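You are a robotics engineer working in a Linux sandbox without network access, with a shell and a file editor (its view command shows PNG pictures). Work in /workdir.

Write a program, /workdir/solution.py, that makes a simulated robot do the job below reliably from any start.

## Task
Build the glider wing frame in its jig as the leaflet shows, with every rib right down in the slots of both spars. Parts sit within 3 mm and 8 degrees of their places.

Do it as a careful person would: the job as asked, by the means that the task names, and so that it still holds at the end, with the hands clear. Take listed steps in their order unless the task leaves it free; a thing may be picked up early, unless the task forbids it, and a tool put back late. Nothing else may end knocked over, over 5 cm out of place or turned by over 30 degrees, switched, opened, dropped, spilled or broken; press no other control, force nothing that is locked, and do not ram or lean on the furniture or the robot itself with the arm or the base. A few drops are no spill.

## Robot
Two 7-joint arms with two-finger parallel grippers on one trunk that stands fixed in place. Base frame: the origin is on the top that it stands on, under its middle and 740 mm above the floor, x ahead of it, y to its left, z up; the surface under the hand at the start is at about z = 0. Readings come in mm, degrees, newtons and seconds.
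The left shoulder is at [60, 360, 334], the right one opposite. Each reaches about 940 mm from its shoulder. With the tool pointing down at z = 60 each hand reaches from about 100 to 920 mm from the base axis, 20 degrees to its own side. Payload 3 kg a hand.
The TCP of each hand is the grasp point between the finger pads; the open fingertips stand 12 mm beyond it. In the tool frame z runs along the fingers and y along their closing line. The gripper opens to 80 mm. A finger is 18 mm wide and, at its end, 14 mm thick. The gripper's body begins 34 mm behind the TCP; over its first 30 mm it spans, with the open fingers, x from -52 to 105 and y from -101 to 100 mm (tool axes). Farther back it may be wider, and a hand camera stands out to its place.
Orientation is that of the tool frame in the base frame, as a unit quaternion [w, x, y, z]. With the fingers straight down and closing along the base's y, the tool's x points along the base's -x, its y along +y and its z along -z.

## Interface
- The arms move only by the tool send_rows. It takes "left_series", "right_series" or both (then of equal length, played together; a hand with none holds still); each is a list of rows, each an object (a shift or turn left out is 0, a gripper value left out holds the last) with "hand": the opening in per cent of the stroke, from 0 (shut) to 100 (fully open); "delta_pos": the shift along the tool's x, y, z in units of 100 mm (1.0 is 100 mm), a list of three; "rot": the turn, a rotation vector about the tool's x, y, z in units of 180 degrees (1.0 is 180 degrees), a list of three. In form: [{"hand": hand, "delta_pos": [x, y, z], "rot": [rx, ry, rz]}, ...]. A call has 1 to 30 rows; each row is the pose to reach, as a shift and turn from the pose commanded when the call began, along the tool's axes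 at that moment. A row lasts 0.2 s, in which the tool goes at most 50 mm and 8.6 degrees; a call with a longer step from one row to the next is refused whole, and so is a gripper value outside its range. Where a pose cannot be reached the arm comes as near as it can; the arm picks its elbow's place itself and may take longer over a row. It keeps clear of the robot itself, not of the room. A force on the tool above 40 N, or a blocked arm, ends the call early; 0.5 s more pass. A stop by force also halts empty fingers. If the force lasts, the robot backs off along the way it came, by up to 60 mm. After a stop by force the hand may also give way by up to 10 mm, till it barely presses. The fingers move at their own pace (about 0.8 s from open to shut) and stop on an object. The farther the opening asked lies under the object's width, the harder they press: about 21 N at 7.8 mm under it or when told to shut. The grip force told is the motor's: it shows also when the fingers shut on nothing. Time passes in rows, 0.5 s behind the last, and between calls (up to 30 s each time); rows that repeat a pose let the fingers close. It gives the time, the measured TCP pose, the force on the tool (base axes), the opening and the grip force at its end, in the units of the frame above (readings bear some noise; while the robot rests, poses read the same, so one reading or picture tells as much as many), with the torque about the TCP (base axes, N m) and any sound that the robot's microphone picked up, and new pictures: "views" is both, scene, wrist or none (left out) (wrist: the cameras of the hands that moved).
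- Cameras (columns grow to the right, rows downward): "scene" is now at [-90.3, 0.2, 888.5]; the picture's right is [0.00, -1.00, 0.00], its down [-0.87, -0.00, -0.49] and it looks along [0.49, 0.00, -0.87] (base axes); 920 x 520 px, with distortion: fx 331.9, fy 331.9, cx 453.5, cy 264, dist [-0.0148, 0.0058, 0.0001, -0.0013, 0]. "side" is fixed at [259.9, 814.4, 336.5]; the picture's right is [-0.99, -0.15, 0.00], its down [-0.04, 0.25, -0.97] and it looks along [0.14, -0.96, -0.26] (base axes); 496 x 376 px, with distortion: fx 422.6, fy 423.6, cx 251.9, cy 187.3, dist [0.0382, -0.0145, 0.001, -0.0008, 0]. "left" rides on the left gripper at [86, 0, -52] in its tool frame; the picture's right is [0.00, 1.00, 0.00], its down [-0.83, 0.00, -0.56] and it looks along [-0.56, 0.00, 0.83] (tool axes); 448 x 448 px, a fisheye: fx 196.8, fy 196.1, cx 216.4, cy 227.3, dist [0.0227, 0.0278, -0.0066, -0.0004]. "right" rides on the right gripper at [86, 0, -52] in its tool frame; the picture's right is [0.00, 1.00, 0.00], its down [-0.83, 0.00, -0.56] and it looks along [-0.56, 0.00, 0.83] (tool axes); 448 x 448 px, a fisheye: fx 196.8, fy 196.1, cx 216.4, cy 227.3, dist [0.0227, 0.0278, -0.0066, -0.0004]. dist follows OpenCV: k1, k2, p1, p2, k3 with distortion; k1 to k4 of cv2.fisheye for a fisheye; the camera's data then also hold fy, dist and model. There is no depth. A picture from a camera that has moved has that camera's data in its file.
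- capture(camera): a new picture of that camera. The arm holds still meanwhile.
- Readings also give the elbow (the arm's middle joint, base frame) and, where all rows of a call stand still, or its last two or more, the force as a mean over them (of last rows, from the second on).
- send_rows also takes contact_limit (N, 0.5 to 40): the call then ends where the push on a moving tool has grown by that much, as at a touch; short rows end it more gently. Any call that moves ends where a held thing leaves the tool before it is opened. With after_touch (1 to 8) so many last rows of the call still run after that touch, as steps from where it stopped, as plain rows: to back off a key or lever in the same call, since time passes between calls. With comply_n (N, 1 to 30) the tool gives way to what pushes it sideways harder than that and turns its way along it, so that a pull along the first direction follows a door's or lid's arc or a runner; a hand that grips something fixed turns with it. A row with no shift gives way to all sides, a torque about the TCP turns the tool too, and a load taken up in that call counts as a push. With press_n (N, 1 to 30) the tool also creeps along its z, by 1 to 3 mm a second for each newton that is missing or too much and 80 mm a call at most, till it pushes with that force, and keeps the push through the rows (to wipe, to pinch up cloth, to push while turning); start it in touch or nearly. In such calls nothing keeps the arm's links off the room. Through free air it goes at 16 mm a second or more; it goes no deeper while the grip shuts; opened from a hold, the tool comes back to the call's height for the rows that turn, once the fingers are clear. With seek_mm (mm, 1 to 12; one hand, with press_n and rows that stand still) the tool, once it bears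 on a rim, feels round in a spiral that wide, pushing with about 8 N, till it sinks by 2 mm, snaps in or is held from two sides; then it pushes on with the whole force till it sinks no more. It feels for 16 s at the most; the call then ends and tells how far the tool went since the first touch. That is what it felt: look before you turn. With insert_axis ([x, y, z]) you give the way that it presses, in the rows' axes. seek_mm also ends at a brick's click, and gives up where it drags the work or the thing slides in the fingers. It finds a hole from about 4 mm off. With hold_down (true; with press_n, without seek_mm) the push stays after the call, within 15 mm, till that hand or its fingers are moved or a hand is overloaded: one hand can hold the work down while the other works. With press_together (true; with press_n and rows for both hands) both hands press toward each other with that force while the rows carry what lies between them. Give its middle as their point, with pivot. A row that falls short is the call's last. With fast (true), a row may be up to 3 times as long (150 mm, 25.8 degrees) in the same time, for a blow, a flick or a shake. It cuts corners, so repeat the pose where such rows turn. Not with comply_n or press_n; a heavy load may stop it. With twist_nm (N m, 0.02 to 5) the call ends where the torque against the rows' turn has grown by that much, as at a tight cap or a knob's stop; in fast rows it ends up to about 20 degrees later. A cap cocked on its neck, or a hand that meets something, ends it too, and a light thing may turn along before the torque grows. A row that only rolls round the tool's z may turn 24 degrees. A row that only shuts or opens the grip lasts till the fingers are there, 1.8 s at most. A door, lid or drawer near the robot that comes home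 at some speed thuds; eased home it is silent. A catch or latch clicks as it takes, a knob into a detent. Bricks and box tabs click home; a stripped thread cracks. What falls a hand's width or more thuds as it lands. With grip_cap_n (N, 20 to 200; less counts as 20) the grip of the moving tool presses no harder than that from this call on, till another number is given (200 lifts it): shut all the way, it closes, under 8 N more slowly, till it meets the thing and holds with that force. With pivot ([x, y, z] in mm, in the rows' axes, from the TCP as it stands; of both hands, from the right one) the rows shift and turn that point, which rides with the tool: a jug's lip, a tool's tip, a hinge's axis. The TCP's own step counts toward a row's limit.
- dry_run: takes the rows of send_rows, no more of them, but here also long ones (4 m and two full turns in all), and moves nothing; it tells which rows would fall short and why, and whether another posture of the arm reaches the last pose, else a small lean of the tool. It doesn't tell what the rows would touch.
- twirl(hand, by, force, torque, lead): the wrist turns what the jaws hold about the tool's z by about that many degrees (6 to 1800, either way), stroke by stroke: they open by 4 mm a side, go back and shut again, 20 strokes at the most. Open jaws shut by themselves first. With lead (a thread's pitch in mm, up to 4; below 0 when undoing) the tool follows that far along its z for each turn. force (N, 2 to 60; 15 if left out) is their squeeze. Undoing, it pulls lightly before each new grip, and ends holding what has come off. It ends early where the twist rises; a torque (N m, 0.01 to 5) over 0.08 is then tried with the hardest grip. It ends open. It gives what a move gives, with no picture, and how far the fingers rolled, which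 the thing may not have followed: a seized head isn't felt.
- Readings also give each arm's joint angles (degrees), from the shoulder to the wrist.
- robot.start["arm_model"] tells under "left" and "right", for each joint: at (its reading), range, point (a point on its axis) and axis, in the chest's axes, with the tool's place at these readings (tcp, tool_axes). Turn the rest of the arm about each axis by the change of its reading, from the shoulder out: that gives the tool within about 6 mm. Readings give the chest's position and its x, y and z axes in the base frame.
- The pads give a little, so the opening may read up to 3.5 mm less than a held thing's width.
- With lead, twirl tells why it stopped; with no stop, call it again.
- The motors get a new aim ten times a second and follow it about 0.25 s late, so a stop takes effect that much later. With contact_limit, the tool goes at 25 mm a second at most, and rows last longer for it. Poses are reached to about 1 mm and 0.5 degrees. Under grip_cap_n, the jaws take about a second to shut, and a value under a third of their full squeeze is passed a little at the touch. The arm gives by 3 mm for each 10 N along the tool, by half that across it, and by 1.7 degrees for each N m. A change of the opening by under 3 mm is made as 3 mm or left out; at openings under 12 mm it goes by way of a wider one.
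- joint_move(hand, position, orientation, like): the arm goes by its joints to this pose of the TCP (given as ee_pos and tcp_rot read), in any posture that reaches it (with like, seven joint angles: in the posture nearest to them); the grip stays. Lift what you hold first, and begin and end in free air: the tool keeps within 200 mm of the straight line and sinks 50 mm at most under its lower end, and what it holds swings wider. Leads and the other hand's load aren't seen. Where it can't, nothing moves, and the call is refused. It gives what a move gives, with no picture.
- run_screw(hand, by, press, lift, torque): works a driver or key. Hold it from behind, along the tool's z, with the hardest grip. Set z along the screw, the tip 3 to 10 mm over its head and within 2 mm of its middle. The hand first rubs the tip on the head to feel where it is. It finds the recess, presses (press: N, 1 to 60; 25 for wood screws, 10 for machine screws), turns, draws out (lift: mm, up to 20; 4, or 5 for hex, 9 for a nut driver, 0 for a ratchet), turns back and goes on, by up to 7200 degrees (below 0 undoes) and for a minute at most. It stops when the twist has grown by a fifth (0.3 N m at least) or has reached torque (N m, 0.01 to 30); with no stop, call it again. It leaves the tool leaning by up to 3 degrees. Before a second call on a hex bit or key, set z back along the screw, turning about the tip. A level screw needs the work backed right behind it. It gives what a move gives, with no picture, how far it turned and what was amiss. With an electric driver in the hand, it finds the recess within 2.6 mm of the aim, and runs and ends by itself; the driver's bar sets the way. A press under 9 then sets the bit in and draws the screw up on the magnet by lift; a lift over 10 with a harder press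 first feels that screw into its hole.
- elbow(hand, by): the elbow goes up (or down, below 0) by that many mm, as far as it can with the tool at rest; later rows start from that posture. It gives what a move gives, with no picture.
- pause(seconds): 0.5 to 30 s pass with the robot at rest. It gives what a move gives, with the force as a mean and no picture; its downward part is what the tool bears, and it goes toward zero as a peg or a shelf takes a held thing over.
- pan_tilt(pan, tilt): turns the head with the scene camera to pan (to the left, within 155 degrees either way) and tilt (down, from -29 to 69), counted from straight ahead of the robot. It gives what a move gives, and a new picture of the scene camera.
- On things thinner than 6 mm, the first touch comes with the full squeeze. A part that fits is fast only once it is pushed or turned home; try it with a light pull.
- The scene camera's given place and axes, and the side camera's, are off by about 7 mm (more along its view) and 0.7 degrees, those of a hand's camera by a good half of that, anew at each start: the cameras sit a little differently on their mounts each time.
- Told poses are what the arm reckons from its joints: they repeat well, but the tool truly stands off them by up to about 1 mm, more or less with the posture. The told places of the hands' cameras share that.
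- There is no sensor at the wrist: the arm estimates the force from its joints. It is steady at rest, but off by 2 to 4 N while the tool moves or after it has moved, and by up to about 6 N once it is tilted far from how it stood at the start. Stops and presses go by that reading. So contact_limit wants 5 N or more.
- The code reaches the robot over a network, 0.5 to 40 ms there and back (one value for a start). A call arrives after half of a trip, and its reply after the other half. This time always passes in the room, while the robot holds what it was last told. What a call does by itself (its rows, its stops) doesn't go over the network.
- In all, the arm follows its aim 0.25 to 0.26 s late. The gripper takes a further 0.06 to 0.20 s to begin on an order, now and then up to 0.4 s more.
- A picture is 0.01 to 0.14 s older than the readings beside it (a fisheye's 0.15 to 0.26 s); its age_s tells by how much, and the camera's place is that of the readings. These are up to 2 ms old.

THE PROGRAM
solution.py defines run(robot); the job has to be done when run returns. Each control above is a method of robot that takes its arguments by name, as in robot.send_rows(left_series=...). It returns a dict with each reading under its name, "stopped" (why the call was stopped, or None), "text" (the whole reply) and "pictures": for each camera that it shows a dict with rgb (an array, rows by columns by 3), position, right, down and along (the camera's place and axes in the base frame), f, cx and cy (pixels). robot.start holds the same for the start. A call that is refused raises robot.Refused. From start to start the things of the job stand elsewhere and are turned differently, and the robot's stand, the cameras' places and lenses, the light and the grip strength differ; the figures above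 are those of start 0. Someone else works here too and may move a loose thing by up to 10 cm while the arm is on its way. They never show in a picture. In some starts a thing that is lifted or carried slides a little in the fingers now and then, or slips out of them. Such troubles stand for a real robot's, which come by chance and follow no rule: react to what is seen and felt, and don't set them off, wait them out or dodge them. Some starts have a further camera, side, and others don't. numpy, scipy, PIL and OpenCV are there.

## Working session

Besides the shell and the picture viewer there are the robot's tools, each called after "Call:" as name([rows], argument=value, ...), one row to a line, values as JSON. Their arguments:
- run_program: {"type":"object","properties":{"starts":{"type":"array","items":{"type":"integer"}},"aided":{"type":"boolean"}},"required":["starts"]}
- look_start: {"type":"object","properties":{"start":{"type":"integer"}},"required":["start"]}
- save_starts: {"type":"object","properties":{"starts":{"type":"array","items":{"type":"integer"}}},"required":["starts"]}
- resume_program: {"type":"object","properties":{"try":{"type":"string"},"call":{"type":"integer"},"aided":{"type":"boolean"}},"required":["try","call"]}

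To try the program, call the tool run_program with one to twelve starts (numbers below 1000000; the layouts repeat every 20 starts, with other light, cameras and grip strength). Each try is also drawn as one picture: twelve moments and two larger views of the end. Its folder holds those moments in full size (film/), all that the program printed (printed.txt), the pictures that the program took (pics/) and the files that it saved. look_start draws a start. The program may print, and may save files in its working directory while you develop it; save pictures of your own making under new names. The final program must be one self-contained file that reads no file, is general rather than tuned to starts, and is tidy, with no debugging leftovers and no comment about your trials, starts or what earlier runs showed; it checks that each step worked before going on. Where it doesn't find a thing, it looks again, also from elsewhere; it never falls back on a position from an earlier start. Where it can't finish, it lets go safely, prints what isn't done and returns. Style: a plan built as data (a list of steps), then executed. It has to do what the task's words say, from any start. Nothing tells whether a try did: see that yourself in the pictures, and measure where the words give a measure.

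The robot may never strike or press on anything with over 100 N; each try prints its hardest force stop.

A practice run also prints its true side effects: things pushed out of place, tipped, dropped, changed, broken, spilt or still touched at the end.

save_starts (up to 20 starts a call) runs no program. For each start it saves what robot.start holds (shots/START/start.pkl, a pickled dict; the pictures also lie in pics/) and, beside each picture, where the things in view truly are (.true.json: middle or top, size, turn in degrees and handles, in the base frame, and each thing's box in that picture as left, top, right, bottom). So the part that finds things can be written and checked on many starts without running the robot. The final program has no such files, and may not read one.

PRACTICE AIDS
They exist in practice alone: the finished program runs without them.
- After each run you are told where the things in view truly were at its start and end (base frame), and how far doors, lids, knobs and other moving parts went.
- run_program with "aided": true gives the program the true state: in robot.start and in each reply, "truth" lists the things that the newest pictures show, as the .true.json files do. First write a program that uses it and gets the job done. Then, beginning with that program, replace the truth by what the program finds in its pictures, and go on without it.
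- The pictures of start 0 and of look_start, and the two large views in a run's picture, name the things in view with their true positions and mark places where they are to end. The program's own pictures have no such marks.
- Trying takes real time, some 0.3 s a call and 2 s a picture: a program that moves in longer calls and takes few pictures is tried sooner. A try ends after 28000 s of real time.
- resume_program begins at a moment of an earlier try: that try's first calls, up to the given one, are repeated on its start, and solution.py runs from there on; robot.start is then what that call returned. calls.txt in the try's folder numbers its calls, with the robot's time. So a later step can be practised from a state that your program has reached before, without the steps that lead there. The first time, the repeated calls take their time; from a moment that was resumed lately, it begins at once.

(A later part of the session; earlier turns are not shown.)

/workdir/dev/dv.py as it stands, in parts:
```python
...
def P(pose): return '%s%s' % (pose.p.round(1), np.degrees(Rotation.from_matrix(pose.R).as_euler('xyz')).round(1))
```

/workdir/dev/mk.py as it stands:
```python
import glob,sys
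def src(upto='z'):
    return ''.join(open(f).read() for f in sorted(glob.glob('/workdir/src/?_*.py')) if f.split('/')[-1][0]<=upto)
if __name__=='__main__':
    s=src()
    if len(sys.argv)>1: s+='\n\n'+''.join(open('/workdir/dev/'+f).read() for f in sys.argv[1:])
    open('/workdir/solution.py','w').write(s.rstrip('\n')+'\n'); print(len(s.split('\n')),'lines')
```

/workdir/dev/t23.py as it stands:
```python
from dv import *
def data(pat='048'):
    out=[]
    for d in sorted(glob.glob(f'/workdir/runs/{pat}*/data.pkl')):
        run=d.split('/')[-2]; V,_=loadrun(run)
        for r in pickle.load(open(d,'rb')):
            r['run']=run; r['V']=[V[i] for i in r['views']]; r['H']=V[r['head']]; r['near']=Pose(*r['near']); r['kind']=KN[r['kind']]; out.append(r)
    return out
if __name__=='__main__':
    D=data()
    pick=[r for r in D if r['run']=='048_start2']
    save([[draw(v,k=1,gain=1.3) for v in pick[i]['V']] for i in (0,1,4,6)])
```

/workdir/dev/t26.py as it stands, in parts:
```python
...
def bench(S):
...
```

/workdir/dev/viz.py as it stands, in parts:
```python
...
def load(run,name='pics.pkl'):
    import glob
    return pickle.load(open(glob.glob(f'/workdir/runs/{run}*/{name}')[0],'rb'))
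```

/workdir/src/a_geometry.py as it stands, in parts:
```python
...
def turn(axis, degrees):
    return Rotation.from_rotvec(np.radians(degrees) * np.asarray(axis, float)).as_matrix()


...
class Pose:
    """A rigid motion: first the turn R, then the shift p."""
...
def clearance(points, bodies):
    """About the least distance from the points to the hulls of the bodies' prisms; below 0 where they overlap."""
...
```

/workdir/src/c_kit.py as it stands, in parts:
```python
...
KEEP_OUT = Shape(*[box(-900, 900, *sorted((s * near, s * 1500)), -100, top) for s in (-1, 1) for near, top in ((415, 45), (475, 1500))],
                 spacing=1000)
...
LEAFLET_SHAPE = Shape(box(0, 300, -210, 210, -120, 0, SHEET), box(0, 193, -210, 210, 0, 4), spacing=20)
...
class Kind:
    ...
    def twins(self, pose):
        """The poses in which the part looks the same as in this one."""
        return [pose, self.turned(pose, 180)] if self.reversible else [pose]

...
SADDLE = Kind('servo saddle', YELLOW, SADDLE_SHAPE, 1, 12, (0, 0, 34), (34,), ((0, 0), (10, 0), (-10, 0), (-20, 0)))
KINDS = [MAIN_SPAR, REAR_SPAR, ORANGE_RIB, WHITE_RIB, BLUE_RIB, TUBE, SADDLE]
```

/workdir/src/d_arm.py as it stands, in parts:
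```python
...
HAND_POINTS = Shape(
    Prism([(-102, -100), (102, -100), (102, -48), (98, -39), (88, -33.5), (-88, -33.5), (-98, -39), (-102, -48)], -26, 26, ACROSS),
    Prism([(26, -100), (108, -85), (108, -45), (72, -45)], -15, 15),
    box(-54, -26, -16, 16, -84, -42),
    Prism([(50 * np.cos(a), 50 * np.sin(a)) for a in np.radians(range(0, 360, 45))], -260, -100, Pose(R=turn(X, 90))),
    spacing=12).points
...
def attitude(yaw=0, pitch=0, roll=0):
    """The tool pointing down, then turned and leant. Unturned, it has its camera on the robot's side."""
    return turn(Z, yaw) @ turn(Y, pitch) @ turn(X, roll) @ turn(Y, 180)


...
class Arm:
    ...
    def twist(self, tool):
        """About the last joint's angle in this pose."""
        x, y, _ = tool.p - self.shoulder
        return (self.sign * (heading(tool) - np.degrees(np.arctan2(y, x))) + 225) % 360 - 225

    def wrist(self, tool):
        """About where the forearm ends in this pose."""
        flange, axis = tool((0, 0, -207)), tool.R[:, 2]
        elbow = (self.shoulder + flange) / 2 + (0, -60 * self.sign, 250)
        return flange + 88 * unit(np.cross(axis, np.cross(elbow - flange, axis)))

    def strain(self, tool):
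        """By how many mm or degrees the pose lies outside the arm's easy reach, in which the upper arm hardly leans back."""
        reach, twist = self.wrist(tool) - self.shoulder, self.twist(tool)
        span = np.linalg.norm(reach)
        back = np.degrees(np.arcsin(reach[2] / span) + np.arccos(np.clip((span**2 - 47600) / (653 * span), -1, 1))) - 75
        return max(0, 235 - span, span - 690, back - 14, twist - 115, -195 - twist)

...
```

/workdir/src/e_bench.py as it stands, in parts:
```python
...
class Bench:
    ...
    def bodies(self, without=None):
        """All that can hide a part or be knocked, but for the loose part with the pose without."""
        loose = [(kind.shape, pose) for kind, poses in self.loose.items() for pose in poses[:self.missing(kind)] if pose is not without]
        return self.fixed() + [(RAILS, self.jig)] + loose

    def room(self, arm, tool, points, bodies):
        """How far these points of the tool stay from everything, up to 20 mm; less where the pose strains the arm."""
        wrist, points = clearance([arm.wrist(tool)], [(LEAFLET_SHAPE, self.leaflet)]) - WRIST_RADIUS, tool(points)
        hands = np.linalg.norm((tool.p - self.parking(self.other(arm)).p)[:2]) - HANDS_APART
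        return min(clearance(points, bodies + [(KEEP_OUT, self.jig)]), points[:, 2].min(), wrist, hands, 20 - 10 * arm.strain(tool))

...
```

View /workdir/runs/053_start25/film.png

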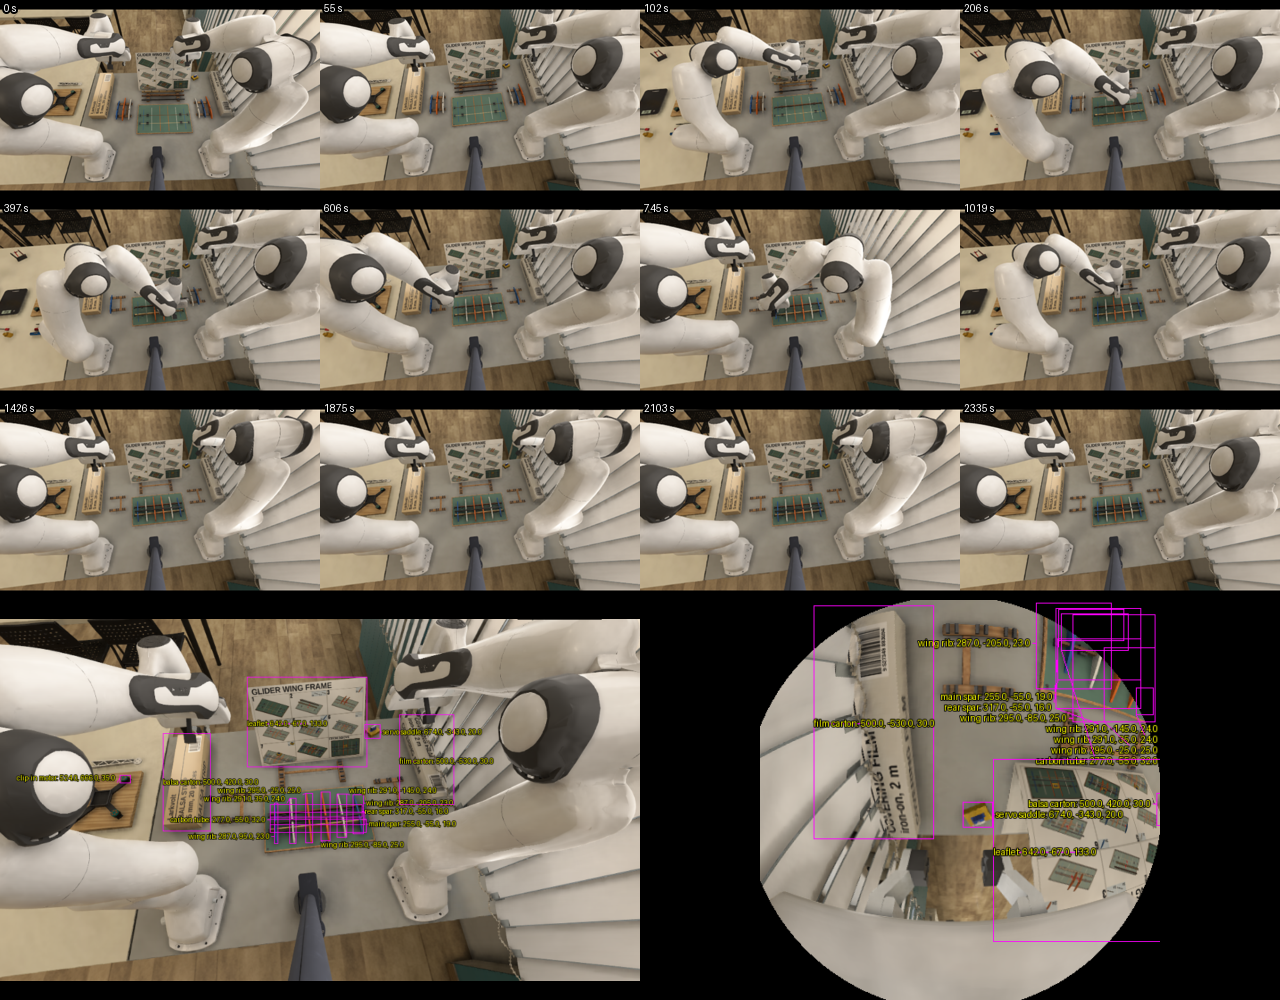

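```bash
cd /workdir && python -c "
import json,glob
for n in range(20):
    T={}
    for f in glob.glob(f'shots/{n}/pics/*.true.json')+glob.glob(f'shots/{n}/*.true.json'):
        for t in json.load(open(f))['things']: T[t['name']]=t
    L=T['leaflet'];S=T.get('servo saddle')
    print(n,L['centre'],L['yaw'],L['size'],S and (S['centre'],S['yaw']))
"; for d in runs/05[13]_*; do echo $d $(grep -E "  leaflet \[" $d/log.txt | tail -1); done
```

```text
0 [649.0, -71.0, 133.0] -90.0 [420.0, 193.0, 265.0] ([614.0, -390.0, 20.0], -166.0)
1 [650.0, -47.0, 133.0] -91.0 [420.0, 193.0, 265.0] ([642.0, -339.0, 20.0], 123.0)
2 [644.0, -97.0, 133.0] -91.0 [420.0, 193.0, 265.0] ([582.0, -460.0, 20.0], -132.0)
3 [644.0, -28.0, 133.0] -92.0 [420.0, 193.0, 265.0] ([651.0, -336.0, 20.0], 78.0)
4 [645.0, -64.0, 133.0] -88.0 [420.0, 193.0, 265.0] ([674.0, -320.0, 20.0], 94.0)
5 [642.0, -67.0, 133.0] -89.0 [420.0, 193.0, 265.0] ([674.0, -343.0, 20.0], -62.0)
6 [652.0, -93.0, 133.0] -91.0 [420.0, 193.0, 265.0] ([548.0, -368.0, 20.0], 46.0)
7 [639.0, -59.0, 133.0] -89.0 [420.0, 193.0, 265.0] ([548.0, -330.0, 20.0], 124.0)
8 [637.0, -94.0, 133.0] -91.0 [420.0, 193.0, 265.0] ([624.0, -374.0, 20.0], -41.0)
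9 [647.0, -55.0, 133.0] -90.0 [420.0, 193.0, 265.0] ([610.0, -389.0, 20.0], -179.0)
10 [641.0, -30.0, 133.0] -90.0 [420.0, 193.0, 265.0] ([674.0, -317.0, 20.0], 159.0)
11 [651.0, -62.0, 133.0] -90.0 [420.0, 193.0, 265.0] ([626.0, -336.0, 20.0], -71.0)
12 [642.0, -68.0, 133.0] -90.0 [420.0, 193.0, 265.0] ([617.0, -383.0, 20.0], 124.0)
13 [647.0, -55.0, 133.0] -90.0 [420.0, 193.0, 265.0] ([632.0, -327.0, 20.0], 85.0)
14 [647.0, -105.0, 133.0] -90.0 [420.0, 193.0, 265.0] ([611.0, -416.0, 20.0], -13.0)
15 [647.0, -55.0, 133.0] -90.0 [420.0, 193.0, 265.0] ([640.0, -330.0, 20.0], 147.0)
16 [647.0, -55.0, 133.0] -90.0 [420.0, 193.0, 265.0] ([446.0, -261.0, 20.0], 1.0)
17 [651.0, -70.0, 133.0] -91.0 [420.0, 193.0, 265.0] ([569.0, -339.0, 20.0], -18.0)
18 [651.0, -70.0, 133.0] -91.0 [420.0, 193.0, 265.0] ([538.0, -351.0, 20.0], -55.0)
19 [647.0, 44.0, 133.0] -90.0 [420.0, 193.0, 265.0] ([625.0, -228.0, 20.0], 13.0)
runs/051_start22 52.4 leaflet [548. -96. 0.][ 0. 0. -1.]
runs/051_start24 53.6 leaflet [548. -66. 0.][0. 0. 3.]
runs/051_start26 51.9 leaflet [556. -94. 0.][0. 0. 0.]
runs/051_start28 50.2 leaflet [540. -96. 0.][0. 0. 0.]
runs/051_start29 54.0 leaflet [550. -54. 0.][0. 0. 0.]
runs/051_start30 52.3 leaflet [544. -32. 0.][0. 0. 1.]
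runs/051_start31 53.6 leaflet [556. -64. 0.][0. 0. 0.]
runs/051_start32 55.0 leaflet [544. -66. 0.][0. 0. 1.]
runs/051_start34 51.4 leaflet [ 550. -104. 0.][0. 0. 0.]
runs/051_start35 53.4 leaflet [550. -56. 0.][0. 0. 0.]
runs/051_start36 52.8 leaflet [550. -54. 0.][0. 0. 0.]
runs/051_start8 53.0 leaflet [540. -94. 0.][0. 0. 0.]
runs/053_start24 51.5 leaflet [548. -64. 0.][0. 0. 2.]
runs/053_start25 52.7 leaflet [546. -70. 0.][0. 0. 1.]
runs/053_start27 51.8 leaflet [544. -60. 0.][0. 0. 1.]
runs/053_start32 52.5 leaflet [544. -70. 0.][0. 0. 1.]
runs/053_start34 52.8 leaflet [ 550. -106. 0.][0. 0. 0.]
runs/053_start37 55.5 leaflet [556. -70. 0.][0. 0. 0.]
runs/053_start39 54.4 leaflet [552. 44. 0.][0. 0. 0.]
runs/053_start40 53.5 leaflet [554. -68. 0.][0. 0. 1.]
runs/053_start41 56.3 leaflet [554. -46. 0.][ 0. 0. -1.]
runs/053_start43 55.8 leaflet [548. -24. 0.][ 0. 0. -2.]
runs/053_start46 51.5 leaflet [554. -94. 0.][0. 0. 0.]
runs/053_start50 56.8 leaflet [544. -30. 0.][0. 0. 1.]
```

```bash
cd /workdir/dev && cat > t40.py <<'E'
from t26 import bench,G
from dv import *
D=pickle.load(open('/workdir/runs/053_start25/dev.pkl','rb')); S=D['states'][737]
b=bench(S); pose=Pose((674,-342.6,-0.7),turn(Z,118)); b.loose={k:[] for k in KINDS}; others=b.bodies(); a=b.right
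def show(tool):
    print('   ',P(tool*Pose(R=turn(Y,180))),'wrist %.0f hand %.0f keep %.0f low %.0f strain %.0f twist %.0f'%(clearance([a.wrist(tool)],[(LEAFLET_SHAPE,b.leaflet)]),clearance(tool(HAND_POINTS),others),clearance(tool(HAND_POINTS),[(KEEP_OUT,b.jig)]),tool(HAND_POINTS)[:,2].min(),a.strain(tool),a.twist(tool)))
for way in SADDLE.twins(pose):
    for pitch in (0,10,-10,-20,20,-30,30):
        show(way*Pose(SADDLE.grip,attitude(0,pitch)))
print('base')
for way in SADDLE.twins(pose):
    for pitch in (0,10,-10,-20,20,-30,30,45):
        show(way*Pose((0,0,20),attitude(90,pitch)))
print('drag')
for yaw in range(0,360,30):
    for pitch in (0,-20,20,35):
        show(Pose((674,-342.6,52),attitude(yaw,pitch)))
E
python t40.py
```

```text
    [ 674.  -342.6   33.3][  0.  -0. 118.] wrist 98 hand -5 keep 39 low 67 strain 0 twist -116
    [ 674.  -342.6   33.3][  0.  10. 118.] wrist 102 hand -17 keep 57 low 62 strain 0 twist -116
    [ 674.  -342.6   33.3][  0. -10. 118.] wrist 100 hand 10 keep 23 low 59 strain 0 twist -116
    [ 674.  -342.6   33.3][  0. -20. 118.] wrist 110 hand 19 keep 13 low 39 strain 0 twist -116
    [ 674.  -342.6   33.3][  0.  20. 118.] wrist 106 hand -26 keep 76 low 54 strain 0 twist -116
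    [ 674.  -342.6   33.3][  0. -30. 118.] wrist 129 hand 26 keep 4 low 18 strain 0 twist -116
    [ 674.  -342.6   33.3][  0.  30. 118.] wrist 106 hand -33 keep 84 low 43 strain 0 twist -116
    [ 674.  -342.6   33.3][ -0.  -0. -62.] wrist 98 hand -36 keep 63 low 67 strain 0 twist 64
    [ 674.  -342.6   33.3][  0.  10. -62.] wrist 100 hand -29 keep 55 low 62 strain 0 twist 64
    [ 674.  -342.6   33.3][  0. -10. -62.] wrist 102 hand -43 keep 70 low 59 strain 0 twist 64
    [ 674.  -342.6   33.3][ -0. -20. -62.] wrist 106 hand -48 keep 77 low 39 strain 0 twist 64
    [ 674.  -342.6   33.3][  0.  20. -62.] wrist 110 hand -17 keep 47 low 54 strain 0 twist 64
    [ 674.  -342.6   33.3][  0. -30. -62.] wrist 106 hand -54 keep 84 low 18 strain 0 twist 64
    [ 674.  -342.6   33.3][  0.  30. -62.] wrist 129 hand -2 keep 31 low 43 strain 0 twist 64
base
    [ 674.  -342.6   19.3][   0.    0. -152.] wrist 92 hand -38 keep 29 low 53 strain 11 twist -206
    [ 674.  -342.6   19.3][   0.   10. -152.] wrist 107 hand -33 keep 25 low 48 strain 11 twist -206
    [ 674.  -342.6   19.3][   0.  -10. -152.] wrist 70 hand -45 keep 34 low 45 strain 11 twist -206
    [ 674.  -342.6   19.3][   0.  -20. -152.] wrist 42 hand -52 keep 39 low 25 strain 11 twist -206
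    [ 674.  -342.6   19.3][   0.   20. -152.] wrist 113 hand -29 keep 20 low 40 strain 11 twist -206
    [ 674.  -342.6   19.3][   0.  -30. -152.] wrist 17 hand -51 keep 43 low 4 strain 11 twist -206
    [ 674.  -342.6   19.3][   0.   30. -152.] wrist 112 hand -25 keep 15 low 29 strain 11 twist -206
    [ 674.  -342.6   19.3][   0.   45. -152.] wrist 118 hand -19 keep 5 low 11 strain 11 twist -206
    [ 674.  -342.6   19.3][ 0.  0. 28.] wrist 92 hand -38 keep 29 low 53 strain 0 twist -26
    [ 674.  -342.6   19.3][ 0. 10. 28.] wrist 70 hand -45 keep 34 low 48 strain 0 twist -26
    [ 674.  -342.6   19.3][  0. -10.  28.] wrist 107 hand -33 keep 25 low 45 strain 0 twist -26
    [ 674.  -342.6   19.3][ -0. -20.  28.] wrist 113 hand -29 keep 20 low 25 strain 0 twist -26
    [ 674.  -342.6   19.3][ 0. 20. 28.] wrist 42 hand -52 keep 39 low 40 strain 0 twist -26
    [ 674.  -342.6   19.3][  0. -30.  28.] wrist 112 hand -25 keep 15 low 4 strain 0 twist -26
    [ 674.  -342.6   19.3][ 0. 30. 28.] wrist 17 hand -51 keep 43 low 29 strain 0 twist -26
    [ 674.  -342.6   19.3][ 0. 45. 28.] wrist -5 hand -53 keep 48 low 11 strain 1 twist -26
drag
    [ 674.  -342.6   52. ][ 0. -0.  0.] wrist 107 hand -37 keep 48 low 86 strain 0 twist 2
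    [ 674.  -342.6   52. ][  0. -20.   0.] wrist 133 hand -38 keep 41 low 57 strain 0 twist 2
    [ 674.  -342.6   52. ][ 0. 20.  0.] wrist 66 hand -37 keep 41 low 73 strain 0 twist 2
    [ 674.  -342.6   52. ][ 0. 35.  0.] wrist 58 hand -37 keep 34 low 55 strain 0 twist 2
    [ 674.  -342.6   52. ][ 0. -0. 30.] wrist 107 hand -35 keep 49 low 86 strain 0 twist -28
    [ 674.  -342.6   52. ][  0. -20.  30.] wrist 129 hand -24 keep 37 low 57 strain 0 twist -28
    [ 674.  -342.6   52. ][-0. 20. 30.] wrist 54 hand -47 keep 59 low 73 strain 0 twist -28
    [ 674.  -342.6   52. ][ 0. 35. 30.] wrist 6 hand -58 keep 62 low 55 strain 0 twist -28
    [ 674.  -342.6   52. ][ 0. -0. 60.] wrist 107 hand -5 keep 54 low 86 strain 0 twist -58
    [ 674.  -342.6   52. ][  0. -20.  60.] wrist 130 hand 7 keep 20 low 57 strain 0 twist -58
    [ 674.  -342.6   52. ][ 0. 20. 60.] wrist 67 hand -29 keep 83 low 73 strain 0 twist -58
    [ 674.  -342.6   52. ][ 0. 35. 60.] wrist 35 hand -56 keep 92 low 55 strain 0 twist -58
    [ 674.  -342.6   52. ][ 0. -0. 90.] wrist 107 hand 11 keep 48 low 86 strain 0 twist -88
    [ 674.  -342.6   52. ][  0. -20.  90.] wrist 127 hand 28 keep 12 low 57 strain 0 twist -88
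    [ 674.  -342.6   52. ][ 0. 20. 90.] wrist 91 hand -32 keep 88 low 73 strain 0 twist -88
    [ 674.  -342.6   52. ][-0. 35. 90.] wrist 78 hand -57 keep 117 low 55 strain 0 twist -88
    [ 674.  -342.6   52. ][  0.  -0. 120.] wrist 107 hand -7 keep 54 low 86 strain 0 twist -118
    [ 674.  -342.6   52. ][  0. -20. 120.] wrist 114 hand 12 keep 20 low 57 strain 0 twist -118
    [ 674.  -342.6   52. ][  0.  20. 120.] wrist 116 hand -31 keep 82 low 73 strain 0 twist -118
    [ 674.  -342.6   52. ][  0.  35. 120.] wrist 116 hand -39 keep 92 low 55 strain 0 twist -118
    [ 674.  -342.6   52. ][  0.  -0. 150.] wrist 107 hand -36 keep 49 low 86 strain 0 twist -148
    [ 674.  -342.6   52. ][  0. -20. 150.] wrist 91 hand -25 keep 37 low 57 strain 0 twist -148
    [ 674.  -342.6   52. ][  0.  20. 150.] wrist 133 hand -49 keep 58 low 73 strain 0 twist -148
    [ 674.  -342.6   52. ][  0.  35. 150.] wrist 151 hand -54 keep 62 low 55 strain 0 twist -148
    [ 674.  -342.6   52. ][  0.  -0. 180.] wrist 107 hand -37 keep 48 low 86 strain 0 twist -178
    [ 674.  -342.6   52. ][  0. -20. 180.] wrist 66 hand -37 keep 41 low 57 strain 0 twist -178
    [ 674.  -342.6   52. ][  0.  20. 180.] wrist 133 hand -38 keep 41 low 73 strain 0 twist -178
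    [ 674.  -342.6   52. ][  0.  35. 180.] wrist 120 hand -38 keep 34 low 55 strain 0 twist -178
    [ 674.  -342.6   52. ][   0.   -0. -150.] wrist 107 hand -35 keep 49 low 86 strain 13 twist -208
    [ 674.  -342.6   52. ][   0.  -20. -150.] wrist 54 hand -47 keep 59 low 57 strain 13 twist -208
    [ 674.  -342.6   52. ][   0.   20. -150.] wrist 129 hand -24 keep 37 low 73 strain 13 twist -208
    [ 674.  -342.6   52. ][   0.   35. -150.] wrist 130 hand -17 keep 26 low 55 strain 13 twist -208
    [ 674.  -342.6   52. ][   0.   -0. -120.] wrist 107 hand -36 keep 69 low 86 strain 7 twist 122
    [ 674.  -342.6   52. ][   0.  -20. -120.] wrist 67 hand -30 keep 83 low 57 strain 7 twist 122
    [ 674.  -342.6   52. ][   0.   20. -120.] wrist 130 hand -15 keep 54 low 73 strain 7 twist 122
    [ 674.  -342.6   52. ][   0.   35. -120.] wrist 149 hand 7 keep 17 low 55 strain 7 twist 122
    [ 674.  -342.6   52. ][  0.  -0. -90.] wrist 107 hand -43 keep 84 low 86 strain 0 twist 92
    [ 674.  -342.6   52. ][  0. -20. -90.] wrist 91 hand -60 keep 108 low 57 strain 0 twist 92
    [ 674.  -342.6   52. ][  0.  20. -90.] wrist 127 hand -21 keep 55 low 73 strain 0 twist 92
    [ 674.  -342.6   52. ][  0.  35. -90.] wrist 155 hand 2 keep 0 low 55 strain 0 twist 92
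    [ 674.  -342.6   52. ][  0.  -0. -60.] wrist 107 hand -30 keep 68 low 86 strain 0 twist 62
    [ 674.  -342.6   52. ][ -0. -20. -60.] wrist 116 hand -40 keep 82 low 57 strain 0 twist 62
    [ 674.  -342.6   52. ][  0.  20. -60.] wrist 114 hand -16 keep 53 low 73 strain 0 twist 62
    [ 674.  -342.6   52. ][  0.  35. -60.] wrist 142 hand 6 keep 18 low 55 strain 0 twist 62
    [ 674.  -342.6   52. ][ -0.   0. -30.] wrist 107 hand -36 keep 49 low 86 strain 0 twist 32
    [ 674.  -342.6   52. ][ -0. -20. -30.] wrist 133 hand -49 keep 58 low 57 strain 0 twist 32
    [ 674.  -342.6   52. ][  0.  20. -30.] wrist 91 hand -25 keep 37 low 73 strain 0 twist 32
    [ 674.  -342.6   52. ][  0.  35. -30.] wrist 107 hand -15 keep 26 low 55 strain 0 twist 32
```

```bash
cd /workdir && grep -l DRAGGED runs/*/log.txt; grep -h -B3 -A6 DRAGGED runs/*/log.txt | cut -c1-220 | head -60; cd dev; cat > t41.py <<'E'
from t26 import bench,G
from dv import *
D=pickle.load(open('/workdir/runs/053_start25/dev.pkl','rb')); S=D['states'][737]
b=bench(S); b.loose={k:[] for k in KINDS}; others=b.bodies(); a=b.right
def info(tool):
    return (P(tool*Pose(R=turn(Y,180)))+' wrist %.0f hand %.0f keep %.0f low %.0f'%(clearance([a.wrist(tool)],[(LEAFLET_SHAPE,b.leaflet)]),clearance(tool(HAND_POINTS),others),clearance(tool(HAND_POINTS),[(KEEP_OUT,b.jig)]),tool(HAND_POINTS)[:,2].min()))
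for p,rolls in (((674,-342.6,52),(0,15,25,-15,-25)),((674,-342.6,26),(0,)),((674,-342.6,34),(0,)),((674,-342.6,34),(10,-10)),((674,-322,34),(0,)),((674,-322,52),(0,15,25,-15,-25))):
    o=[(b.room(a,t,HAND_POINTS,others),t) for yaw in range(0,360,10) for pitch in (0,-10,-15,-20,-25,-30,-35,20,30,40) for roll in rolls for t in [Pose(p,attitude(yaw,pitch,roll))]]
    print(p)
    for r,t in sorted(o,key=lambda x:-x[0])[:12]: print('  %.1f'%r,info(t))
E
python t41.py
```

```text
runs/049_start2/log.txt
runs/050_start2/log.txt
 217.3     improvise [ 421. -100.    7.] None
 217.3     improvise [421. -40.   7.] ('left', '[421.8 103.9  11.2][ -0.1  -0.1 -90.1] open 30 w 20.0 held [144.    5.1  10. ][ 90.   0. 180.]')
 245.8    ## call 104 stopped in row 5 (right hand): the force on the tool passed its limit at 49 N (the readings are from after the stop); the commanded pose is now the measured one []
 247.1   DRAGGED to [421. -40.   7.] [412.2 -40.1  24.3][-0.  -0.  -0.1] call 105
 262.1     refine main spar v [25, 26] [ 411.4 -108.3    9.7][112.3  -0.   89.9] step [ 0.15 -0.   -0.51  1.63 -0.15  0.09] share 0.58
 262.1     refine main spar v [25, 26] [ 411.3 -108.2    9.6][112.1  -0.   89.9] step [ 0.18  0.06 -0.51  1.87 -0.2   0.11] share 0.58
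 262.1     refine main spar v [25, 26] [ 431.7 -106.7    3.4][-93.2  -0.1  89.9] step [-0.28 -0.07 -0.08 -1.77 -0.16 -0.09] share 0.72
 262.1     refine main spar v [25, 26] [ 431.8 -106.1    3.6][-93.    0.1  90. ] step [ 0.06 -0.2   0.13 -1.02  0.08  0.09] share 0.72
 262.1     make_out v [25, 26] [(np.float64(0.72), [422.0, -107.0, 3.0], 93), (np.float64(0.72), [422.0, -106.0, 3.0], 93), (np.float64(0.69), [421.0, -108.0, 6.0], 112), (np.float64(0.69), [421.0, -108.0, 6.0], 112)]
 281.1     refine main spar v [27, 28] [ 411.6 -106.8   10.5][112.1   0.   90. ] step [ 0.65  0.83 -0.69  1.67 -0.21  0.09] share 0.58
--
 337.6     grasp None
 337.6     improvise [ 421. -104.    7.] None
 337.6     improvise [ 421. -164.    7.] ('right', '[ 422.  -322.8   13.2][ 1.  15.1 90.2] open 30 w 20.0 held [-158.3    6.4   10. ][-90.   0. -15.]')
 363.2   DRAGGED to [ 421. -164.    7.] [ 412.3 -164.5   24.7][-0.   0.  -0.1] call 141
 379.0     refine main spar v [33, 34] [ 411.9 -104.1    9.9][113.2   0.1  89.9] step [-0.05  0.44 -0.59  2.82 -0.19  0.01] share 0.62
 379.0     refine main spar v [33, 34] [ 411.9 -104.5    9.9][113.1   0.1  89.9] step [ 0.23  0.46 -0.62  2.9  -0.22  0.02] share 0.62
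 379.0     refine main spar v [33, 34] [ 411.9 -104.1    9.8][112.9   0.1  89.9] step [ 0.02  0.44 -0.58  3.   -0.21 -0.  ] share 0.62
 379.0     refine main spar v [33, 34] [ 410.3 -105.8    5.3][95.6  0.1 89.9] step [ 0.08  0.09 -1.06 -1.43 -0.09 -0.05] share 0.59
 379.0     make_out v [33, 34] [(np.float64(0.72), [421.0, -104.0, 6.0], 113), (np.float64(0.72), [421.0, -105.0, 6.0], 113), (np.float64(0.72), [421.0, -104.0, 6.0], 113), (np.float64(0.69), [420.0, -106.0, 4.0], 96)]
 400.5     refine main spar v [35, 36] [ 411.9 -106.8   10.5][113.2  -0.1  89.9] step [ 0.58  0.65 -0.79  2.08 -0.12  0.1 ] share 0.60
--
 449.5     improvise [421. -96.   7.] None
 449.5     improvise [421. -36.   7.] ('left', '[422.1 107.7  10.2][  1.   -0.2 -90. ] open 27 w 20.0 held [144.    4.3  10. ][ 90.   0. 180.]')
 478.2    ## call 173 stopped in row 3 (right hand): the force on the tool passed its limit at 40 N (the readings are from after the stop); the commanded pose is now the measured one []
 479.5   DRAGGED to [421. -36.   7.] [412.9 -36.3  24.9][-0.  0. -0.] call 174
 496.2     refine main spar v [41, 42] [ 411.7 -107.9    9.9][112.4   0.   89.9] step [ 0.38  0.06 -0.29  1.24 -0.14  0.05] share 0.58
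 496.2     refine main spar v [41, 42] [ 411.7 -107.9   10.1][113.    0.   89.9] step [ 0.26  0.19 -0.31  1.62 -0.13  0.01] share 0.59
 496.2     refine main spar v [41, 42] [411.8 -84.9  10.4][113.8  -0.   89.9] step [ 0.26  0.43 -0.19  2.45 -0.09 -0.01] share 0.57
 496.2     refine main spar v [41, 42] [ 432.2 -106.1    3.9][-92.7  -0.1  90. ] step [ 0.07  0.45  0.3   2.25  0.51 -0.03] share 0.71
 496.2     make_out v [41, 42] [(np.float64(0.73), [422.0, -106.0, 3.0], 93), (np.float64(0.69), [421.0, -108.0, 6.0], 113), (np.float64(0.69), [421.0, -108.0, 6.0], 112), (np.float64(0.66), [421.0, -85.0, 6.0], 114)]
 516.5     refine main spar v [43, 44] [ 411.6 -104.7   10. ][110.8   0.1  89.9] step [ 0.12 -0.01 -0.91 -0.44 -0.15 -0.  ] share 0.60
--
 690.6     improvise [ 421. -103.    6.] None
 690.6     improvise [421. -43.   6.] ('left', '[422.2 101.1  11. ][ -2.4  -0.1 -90. ] open 27 w 20.0 held [144.    5.1  10. ][ 90.   0. 180.]')
 718.0    ## call 244 stopped in row 7 (right hand): the force on the tool passed its limit at 49 N (the readings are from after the stop); the commanded pose is now the measured one []
 719.1   DRAGGED to [421. -43.   6.] [412.7 -42.9  24.4][-0. -0. -0.] call 245
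 734.8     refine main spar v [57, 58] [ 411.3 -108.4    9.4][113.5  -0.1  89.9] step [-0.16 -0.29 -0.29  2.24 -0.15  0.12] share 0.58
 734.8     refine main spar v [57, 58] [ 411.3 -108.3    9.4][113.5  -0.1  89.8] step [-0.04 -0.38 -0.3   2.07 -0.1   0.1 ] share 0.59
 734.8     refine main spar v [57, 58] [ 409.5 -105.8    4.5][94.5 -0.1 89.9] step [ 0.52 -0.11 -0.92 -0.45 -0.23  0.09] share 0.54
 734.8     refine main spar v [57, 58] [ 431.7 -106.1    3.4][-92.9  -0.2  89.8] step [ 0.1  -0.2  -0.55 -1.68  0.22 -0.16] share 0.67
 734.8     make_out v [57, 58] [(np.float64(0.69), [422.0, -106.0, 3.0], 93), (np.float64(0.68), [420.0, -108.0, 5.0], 113), (np.float64(0.68), [420.0, -108.0, 5.0], 113), (np.float64(0.63), [419.0, -106.0, 4.0], 94)]
 755.1     refine main spar v [59, 60] [ 411.7 -102.6    9.9][112.9   0.1  90. ] step [-0.71  0.35 -0.65  2.39 -0.04 -0.07] share 0.61
--
 879.7     improvise [ 421. -100.    6.] None
 879.7     improvise [421. -40.   6.] ('left', '[422.3 103.9  11.3][ -2.4  -0.  -90.1] open 27 w 20.0 held [144.    5.1  10. ][ 90.   0. 180.]')
 903.4    ## call 299 stopped in row 9 (right hand): the force on the tool passed its limit at 49 N (the readings are from after the stop); the commanded pose is now the measured one []
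 904.7   DRAGGED to [421. -40.   6.] [412.8 -40.1  24.6][ 0.   0.  -0.1] call 300
 920.3     refine main spar v [69, 70] [ 411.8 -108.    10.5][112.7   0.   89.9] step [ 0.25  0.72 -0.67  1.9  -0.19  0.04] share 0.61
 920.3     refine main spar v [69, 70] [ 411.8 -108.    10.6][112.9   0.   89.9] step [ 0.28  0.67 -0.76  1.81 -0.19  0.04] share 0.62
 920.3     refine main spar v [69, 70] [ 431.8 -106.3    2.9][-90.8   0.1  90.1] step [-0.32  0.51  0.72  1.01  0.51  0.12] share 0.75
 920.3     refine main spar v [69, 70] [ 431.8 -106.3    2.7][-90.2   0.1  90.1] step [-0.32  0.43  0.78  0.5   0.41  0.11] share 0.75
 920.3     make_out v [69, 70] [(np.float64(0.76), [422.0, -106.0, 3.0], 90), (np.float64(0.76), [422.0, -106.0, 3.0], 91), (np.float64(0.71), [421.0, -108.0, 7.0], 113), (np.float64(0.7), [421.0, -108.0, 7.0], 113)]
 940.2     refine main spar v [71, 72] [ 411.5 -104.2    9.7][110.1   0.1  89.9] step [-0.34 -0.11 -0.82 -0.89 -0.21 -0.07] share 0.59
--
 994.6     improvise [ 421. -162.    6.] ('right', '[ 421.7 -321.9   11.3][ 1.1 -0.  89.9] open 30 w 20.0 held [-160.     5.1   10. ][-90.   0.   0.]')
1007.7    ## call 330 stopped in row 12 (left hand): the force on the tool changed by as much as was asked; the commanded pose now lies on the row's line, as far along as the tool got []
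1008.9    ## call 331 stopped in row 4 (left hand): the force on the tool passed its limit at 42 N (the readings are from after the stop); the commanded pose is now the measured one []
1010.0   DRAGGED to [ 421. -162.    6.] [ 412.5 -161.9   24.3][  0.   -0.  -90.1] call 332
1022.5     refine main spar v [77, 78] [ 411.8 -103.6   10.2][112.7   0.   90. ] step [-0.06  0.52 -0.58  1.91 -0.19  0.04] share 0.58
(674, -342.6, 52)
  14.8 [ 674.  -342.6   52. ][-25. -20. 130.] wrist 148 hand 22 keep 15 low 37
  14.7 [ 674.  -342.6   52. ][ 25. -20.  50.] wrist 144 hand 20 keep 15 low 37
  14.2 [ 674.  -342.6   52. ][-25. -15. 130.] wrist 142 hand 16 keep 20 low 39
  13.2 [ 674.  -342.6   52. ][ 15. -25.  50.] wrist 143 hand 13 keep 15 low 45
  12.5 [ 674.  -342.6   52. ][-15. -25. 130.] wrist 140 hand 15 keep 15 low 45
  11.9 [ 674.  -342.6   52. ][-25. -15. 120.] wrist 140 hand 26 keep 15 low 39
  11.8 [ 674.  -342.6   52. ][-25. -20. 140.] wrist 148 hand 13 keep 12 low 37
  11.8 [ 674.  -342.6   52. ][ 25.  20. -40.] wrist 148 hand 13 keep 12 low 37
  11.6 [ 674.  -342.6   52. ][  0. -30.  60.] wrist 142 hand 14 keep 12 low 37
  10.9 [ 674.  -342.6   52. ][ 25. -20.  40.] wrist 147 hand 11 keep 12 low 37
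  10.9 [ 674.  -342.6   52. ][-25. -20. 120.] wrist 146 hand 32 keep 11 low 37
  10.7 [ 674.  -342.6   52. ][  0.  40. -50.] wrist 144 hand 11 keep 19 low 49
(674, -342.6, 26)
  15.7 [ 674.  -342.6   26. ][  0.  40. -50.] wrist 144 hand 17 keep 16 low 23
  4.1 [ 674.  -342.6   26. ][ -0.  40. -60.] wrist 152 hand 14 keep 4 low 23
  3.6 [ 674.  -342.6   26. ][  0.  40. -40.] wrist 132 hand 5 keep 12 low 23
  2.6 [ 674.  -342.6   26. ][  0. -30.  60.] wrist 131 hand 13 keep 6 low 11
  0.9 [ 674.  -342.6   26. ][  0. -35.  50.] wrist 132 hand 2 keep 16 low 1
  0.9 [ 674.  -342.6   26. ][ -0. -35.  60.] wrist 138 hand 16 keep 5 low 1
  0.9 [ 674.  -342.6   26. ][  0. -35. 120.] wrist 139 hand 29 keep 6 low 1
  0.9 [ 674.  -342.6   26. ][  0. -35. 130.] wrist 130 hand 15 keep 17 low 1
  -1.4 [ 674.  -342.6   26. ][  0. -30. 110.] wrist 132 hand 38 keep -1 low 11
  -1.6 [ 674.  -342.6   26. ][  0. -30.  70.] wrist 134 hand 27 keep -2 low 11
  -1.8 [ 674.  -342.6   26. ][  0. -30. 120.] wrist 126 hand 25 keep 6 low 11
  -1.8 [ 674.  -342.6   26. ][  0.  30. -60.] wrist 126 hand -2 keep 33 low 35
(674, -342.6, 34)
  15.8 [ 674.  -342.6   34. ][  0.  40. -50.] wrist 144 hand 16 keep 19 low 31
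  5.8 [ 674.  -342.6   34. ][  0. -30.  60.] wrist 134 hand 13 keep 6 low 19
  5.5 [ 674.  -342.6   34. ][  0. -35. 120.] wrist 139 hand 26 keep 6 low 9
  5.2 [ 674.  -342.6   34. ][ -0. -35.  60.] wrist 141 hand 16 keep 5 low 9
  4.1 [ 674.  -342.6   34. ][ -0.  40. -60.] wrist 153 hand 14 keep 4 low 31
  3.7 [ 674.  -342.6   34. ][  0.  40. -40.] wrist 132 hand 4 keep 16 low 31
  2.9 [ 674.  -342.6   34. ][  0. -35. 130.] wrist 131 hand 13 keep 17 low 9
  1.9 [ 674.  -342.6   34. ][  0. -35.  50.] wrist 135 hand 2 keep 16 low 9
  1.8 [ 674.  -342.6   34. ][  0. -25.  80.] wrist 130 hand 33 keep 2 low 29
  1.2 [ 674.  -342.6   34. ][  0. -25.  70.] wrist 129 hand 24 keep 5 low 29
  1.0 [ 674.  -342.6   34. ][ -0. -25.  90.] wrist 129 hand 33 keep 3 low 29
  -0.4 [ 674.  -342.6   34. ][  0. -25.  60.] wrist 128 hand 10 keep 9 low 29
(674, -342.6, 34)
  9.7 [ 674.  -342.6   34. ][ 10. -30.  50.] wrist 140 hand 11 keep 10 low 18
  8.5 [ 674.  -342.6   34. ][-10. -30. 130.] wrist 137 hand 14 keep 10 low 18
  8.5 [ 674.  -342.6   34. ][ 10.  30. -50.] wrist 137 hand 9 keep 20 low 37
  8.2 [ 674.  -342.6   34. ][-10.  40. -70.] wrist 151 hand 8 keep 9 low 30
  8.1 [ 674.  -342.6   34. ][-10.  40. -60.] wrist 140 hand 8 keep 26 low 30
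  8.0 [ 674.  -342.6   34. ][ 10.  40. -40.] wrist 152 hand 9 keep 8 low 30
  6.9 [ 674.  -342.6   34. ][-10. -35. 130.] wrist 147 hand 19 keep 7 low 8
  6.5 [ 674.  -342.6   34. ][ 10. -35.  50.] wrist 147 hand 15 keep 7 low 8
  4.9 [ 674.  -342.6   34. ][-10. -35. 140.] wrist 140 hand 5 keep 12 low 8
  4.4 [ 674.  -342.6   34. ][ 10. -25.  50.] wrist 132 hand 7 keep 11 low 28
  4.2 [ 674.  -342.6   34. ][ -10.   30. -120.] wrist 142 hand 5 keep 14 low 37
  3.6 [ 674.  -342.6   34. ][ 10.  30. -60.] wrist 141 hand 4 keep 14 low 37
(674, -322, 34)
  5.0 [ 674. -322.   34.][  0. -35.  80.] wrist 133 hand 23 keep 13 low 9
  5.0 [ 674. -322.   34.][  0. -35.  90.] wrist 133 hand 24 keep 12 low 9
  3.3 [ 674. -322.   34.][  0. -35.  70.] wrist 131 hand 11 keep 18 low 9
  3.0 [ 674. -322.   34.][  0. -35. 100.] wrist 131 hand 23 keep 13 low 9
  -1.2 [ 674. -322.   34.][ -0. -35. 110.] wrist 127 hand 21 keep 18 low 9
  -1.9 [ 674. -322.   34.][ -0. -35.  60.] wrist 128 hand -2 keep 26 low 9
  -3.7 [ 674. -322.   34.][  0.  40. -50.] wrist 125 hand -4 keep 38 low 31
  -4.1 [ 674. -322.   34.][ -0. -30.  80.] wrist 124 hand 17 keep 14 low 19
  -4.5 [ 674. -322.   34.][  0. -30.  70.] wrist 124 hand 7 keep 19 low 19
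  -5.1 [ 674. -322.   34.][  0. -30.  90.] wrist 123 hand 18 keep 13 low 19
  -6.0 [ 674. -322.   34.][  0. -30.  60.] wrist 122 hand -4 keep 26 low 19
  -6.4 [ 674. -322.   34.][ -0.  40. -60.] wrist 133 hand -6 keep 25 low 31
(674, -322, 52)
  14.7 [ 674. -322.   52.][-25. -30. 110.] wrist 143 hand 23 keep 15 low 31
  14.7 [ 674. -322.   52.][-25. -30. 120.] wrist 145 hand 23 keep 15 low 31
  13.6 [ 674. -322.   52.][ 25. -30.  60.] wrist 142 hand 22 keep 15 low 31
  13.3 [ 674. -322.   52.][-15. -35.  90.] wrist 141 hand 22 keep 13 low 25
  13.3 [ 674. -322.   52.][-15. -35. 120.] wrist 143 hand 16 keep 13 low 25
  13.3 [ 674. -322.   52.][ 15. -35.  60.] wrist 144 hand 16 keep 13 low 25
  12.9 [ 674. -322.   52.][-25. -35.  90.] wrist 141 hand 19 keep 15 low 22
  12.9 [ 674. -322.   52.][ 15. -35.  70.] wrist 143 hand 27 keep 13 low 25
  12.8 [ 674. -322.   52.][-15. -35. 110.] wrist 144 hand 27 keep 13 low 25
  11.7 [ 674. -322.   52.][-15. -35. 100.] wrist 144 hand 25 keep 12 low 25
  11.7 [ 674. -322.   52.][ 25. -35.  80.] wrist 141 hand 25 keep 12 low 22
  11.7 [ 674. -322.   52.][-25. -35. 100.] wrist 146 hand 24 keep 12 low 22
```

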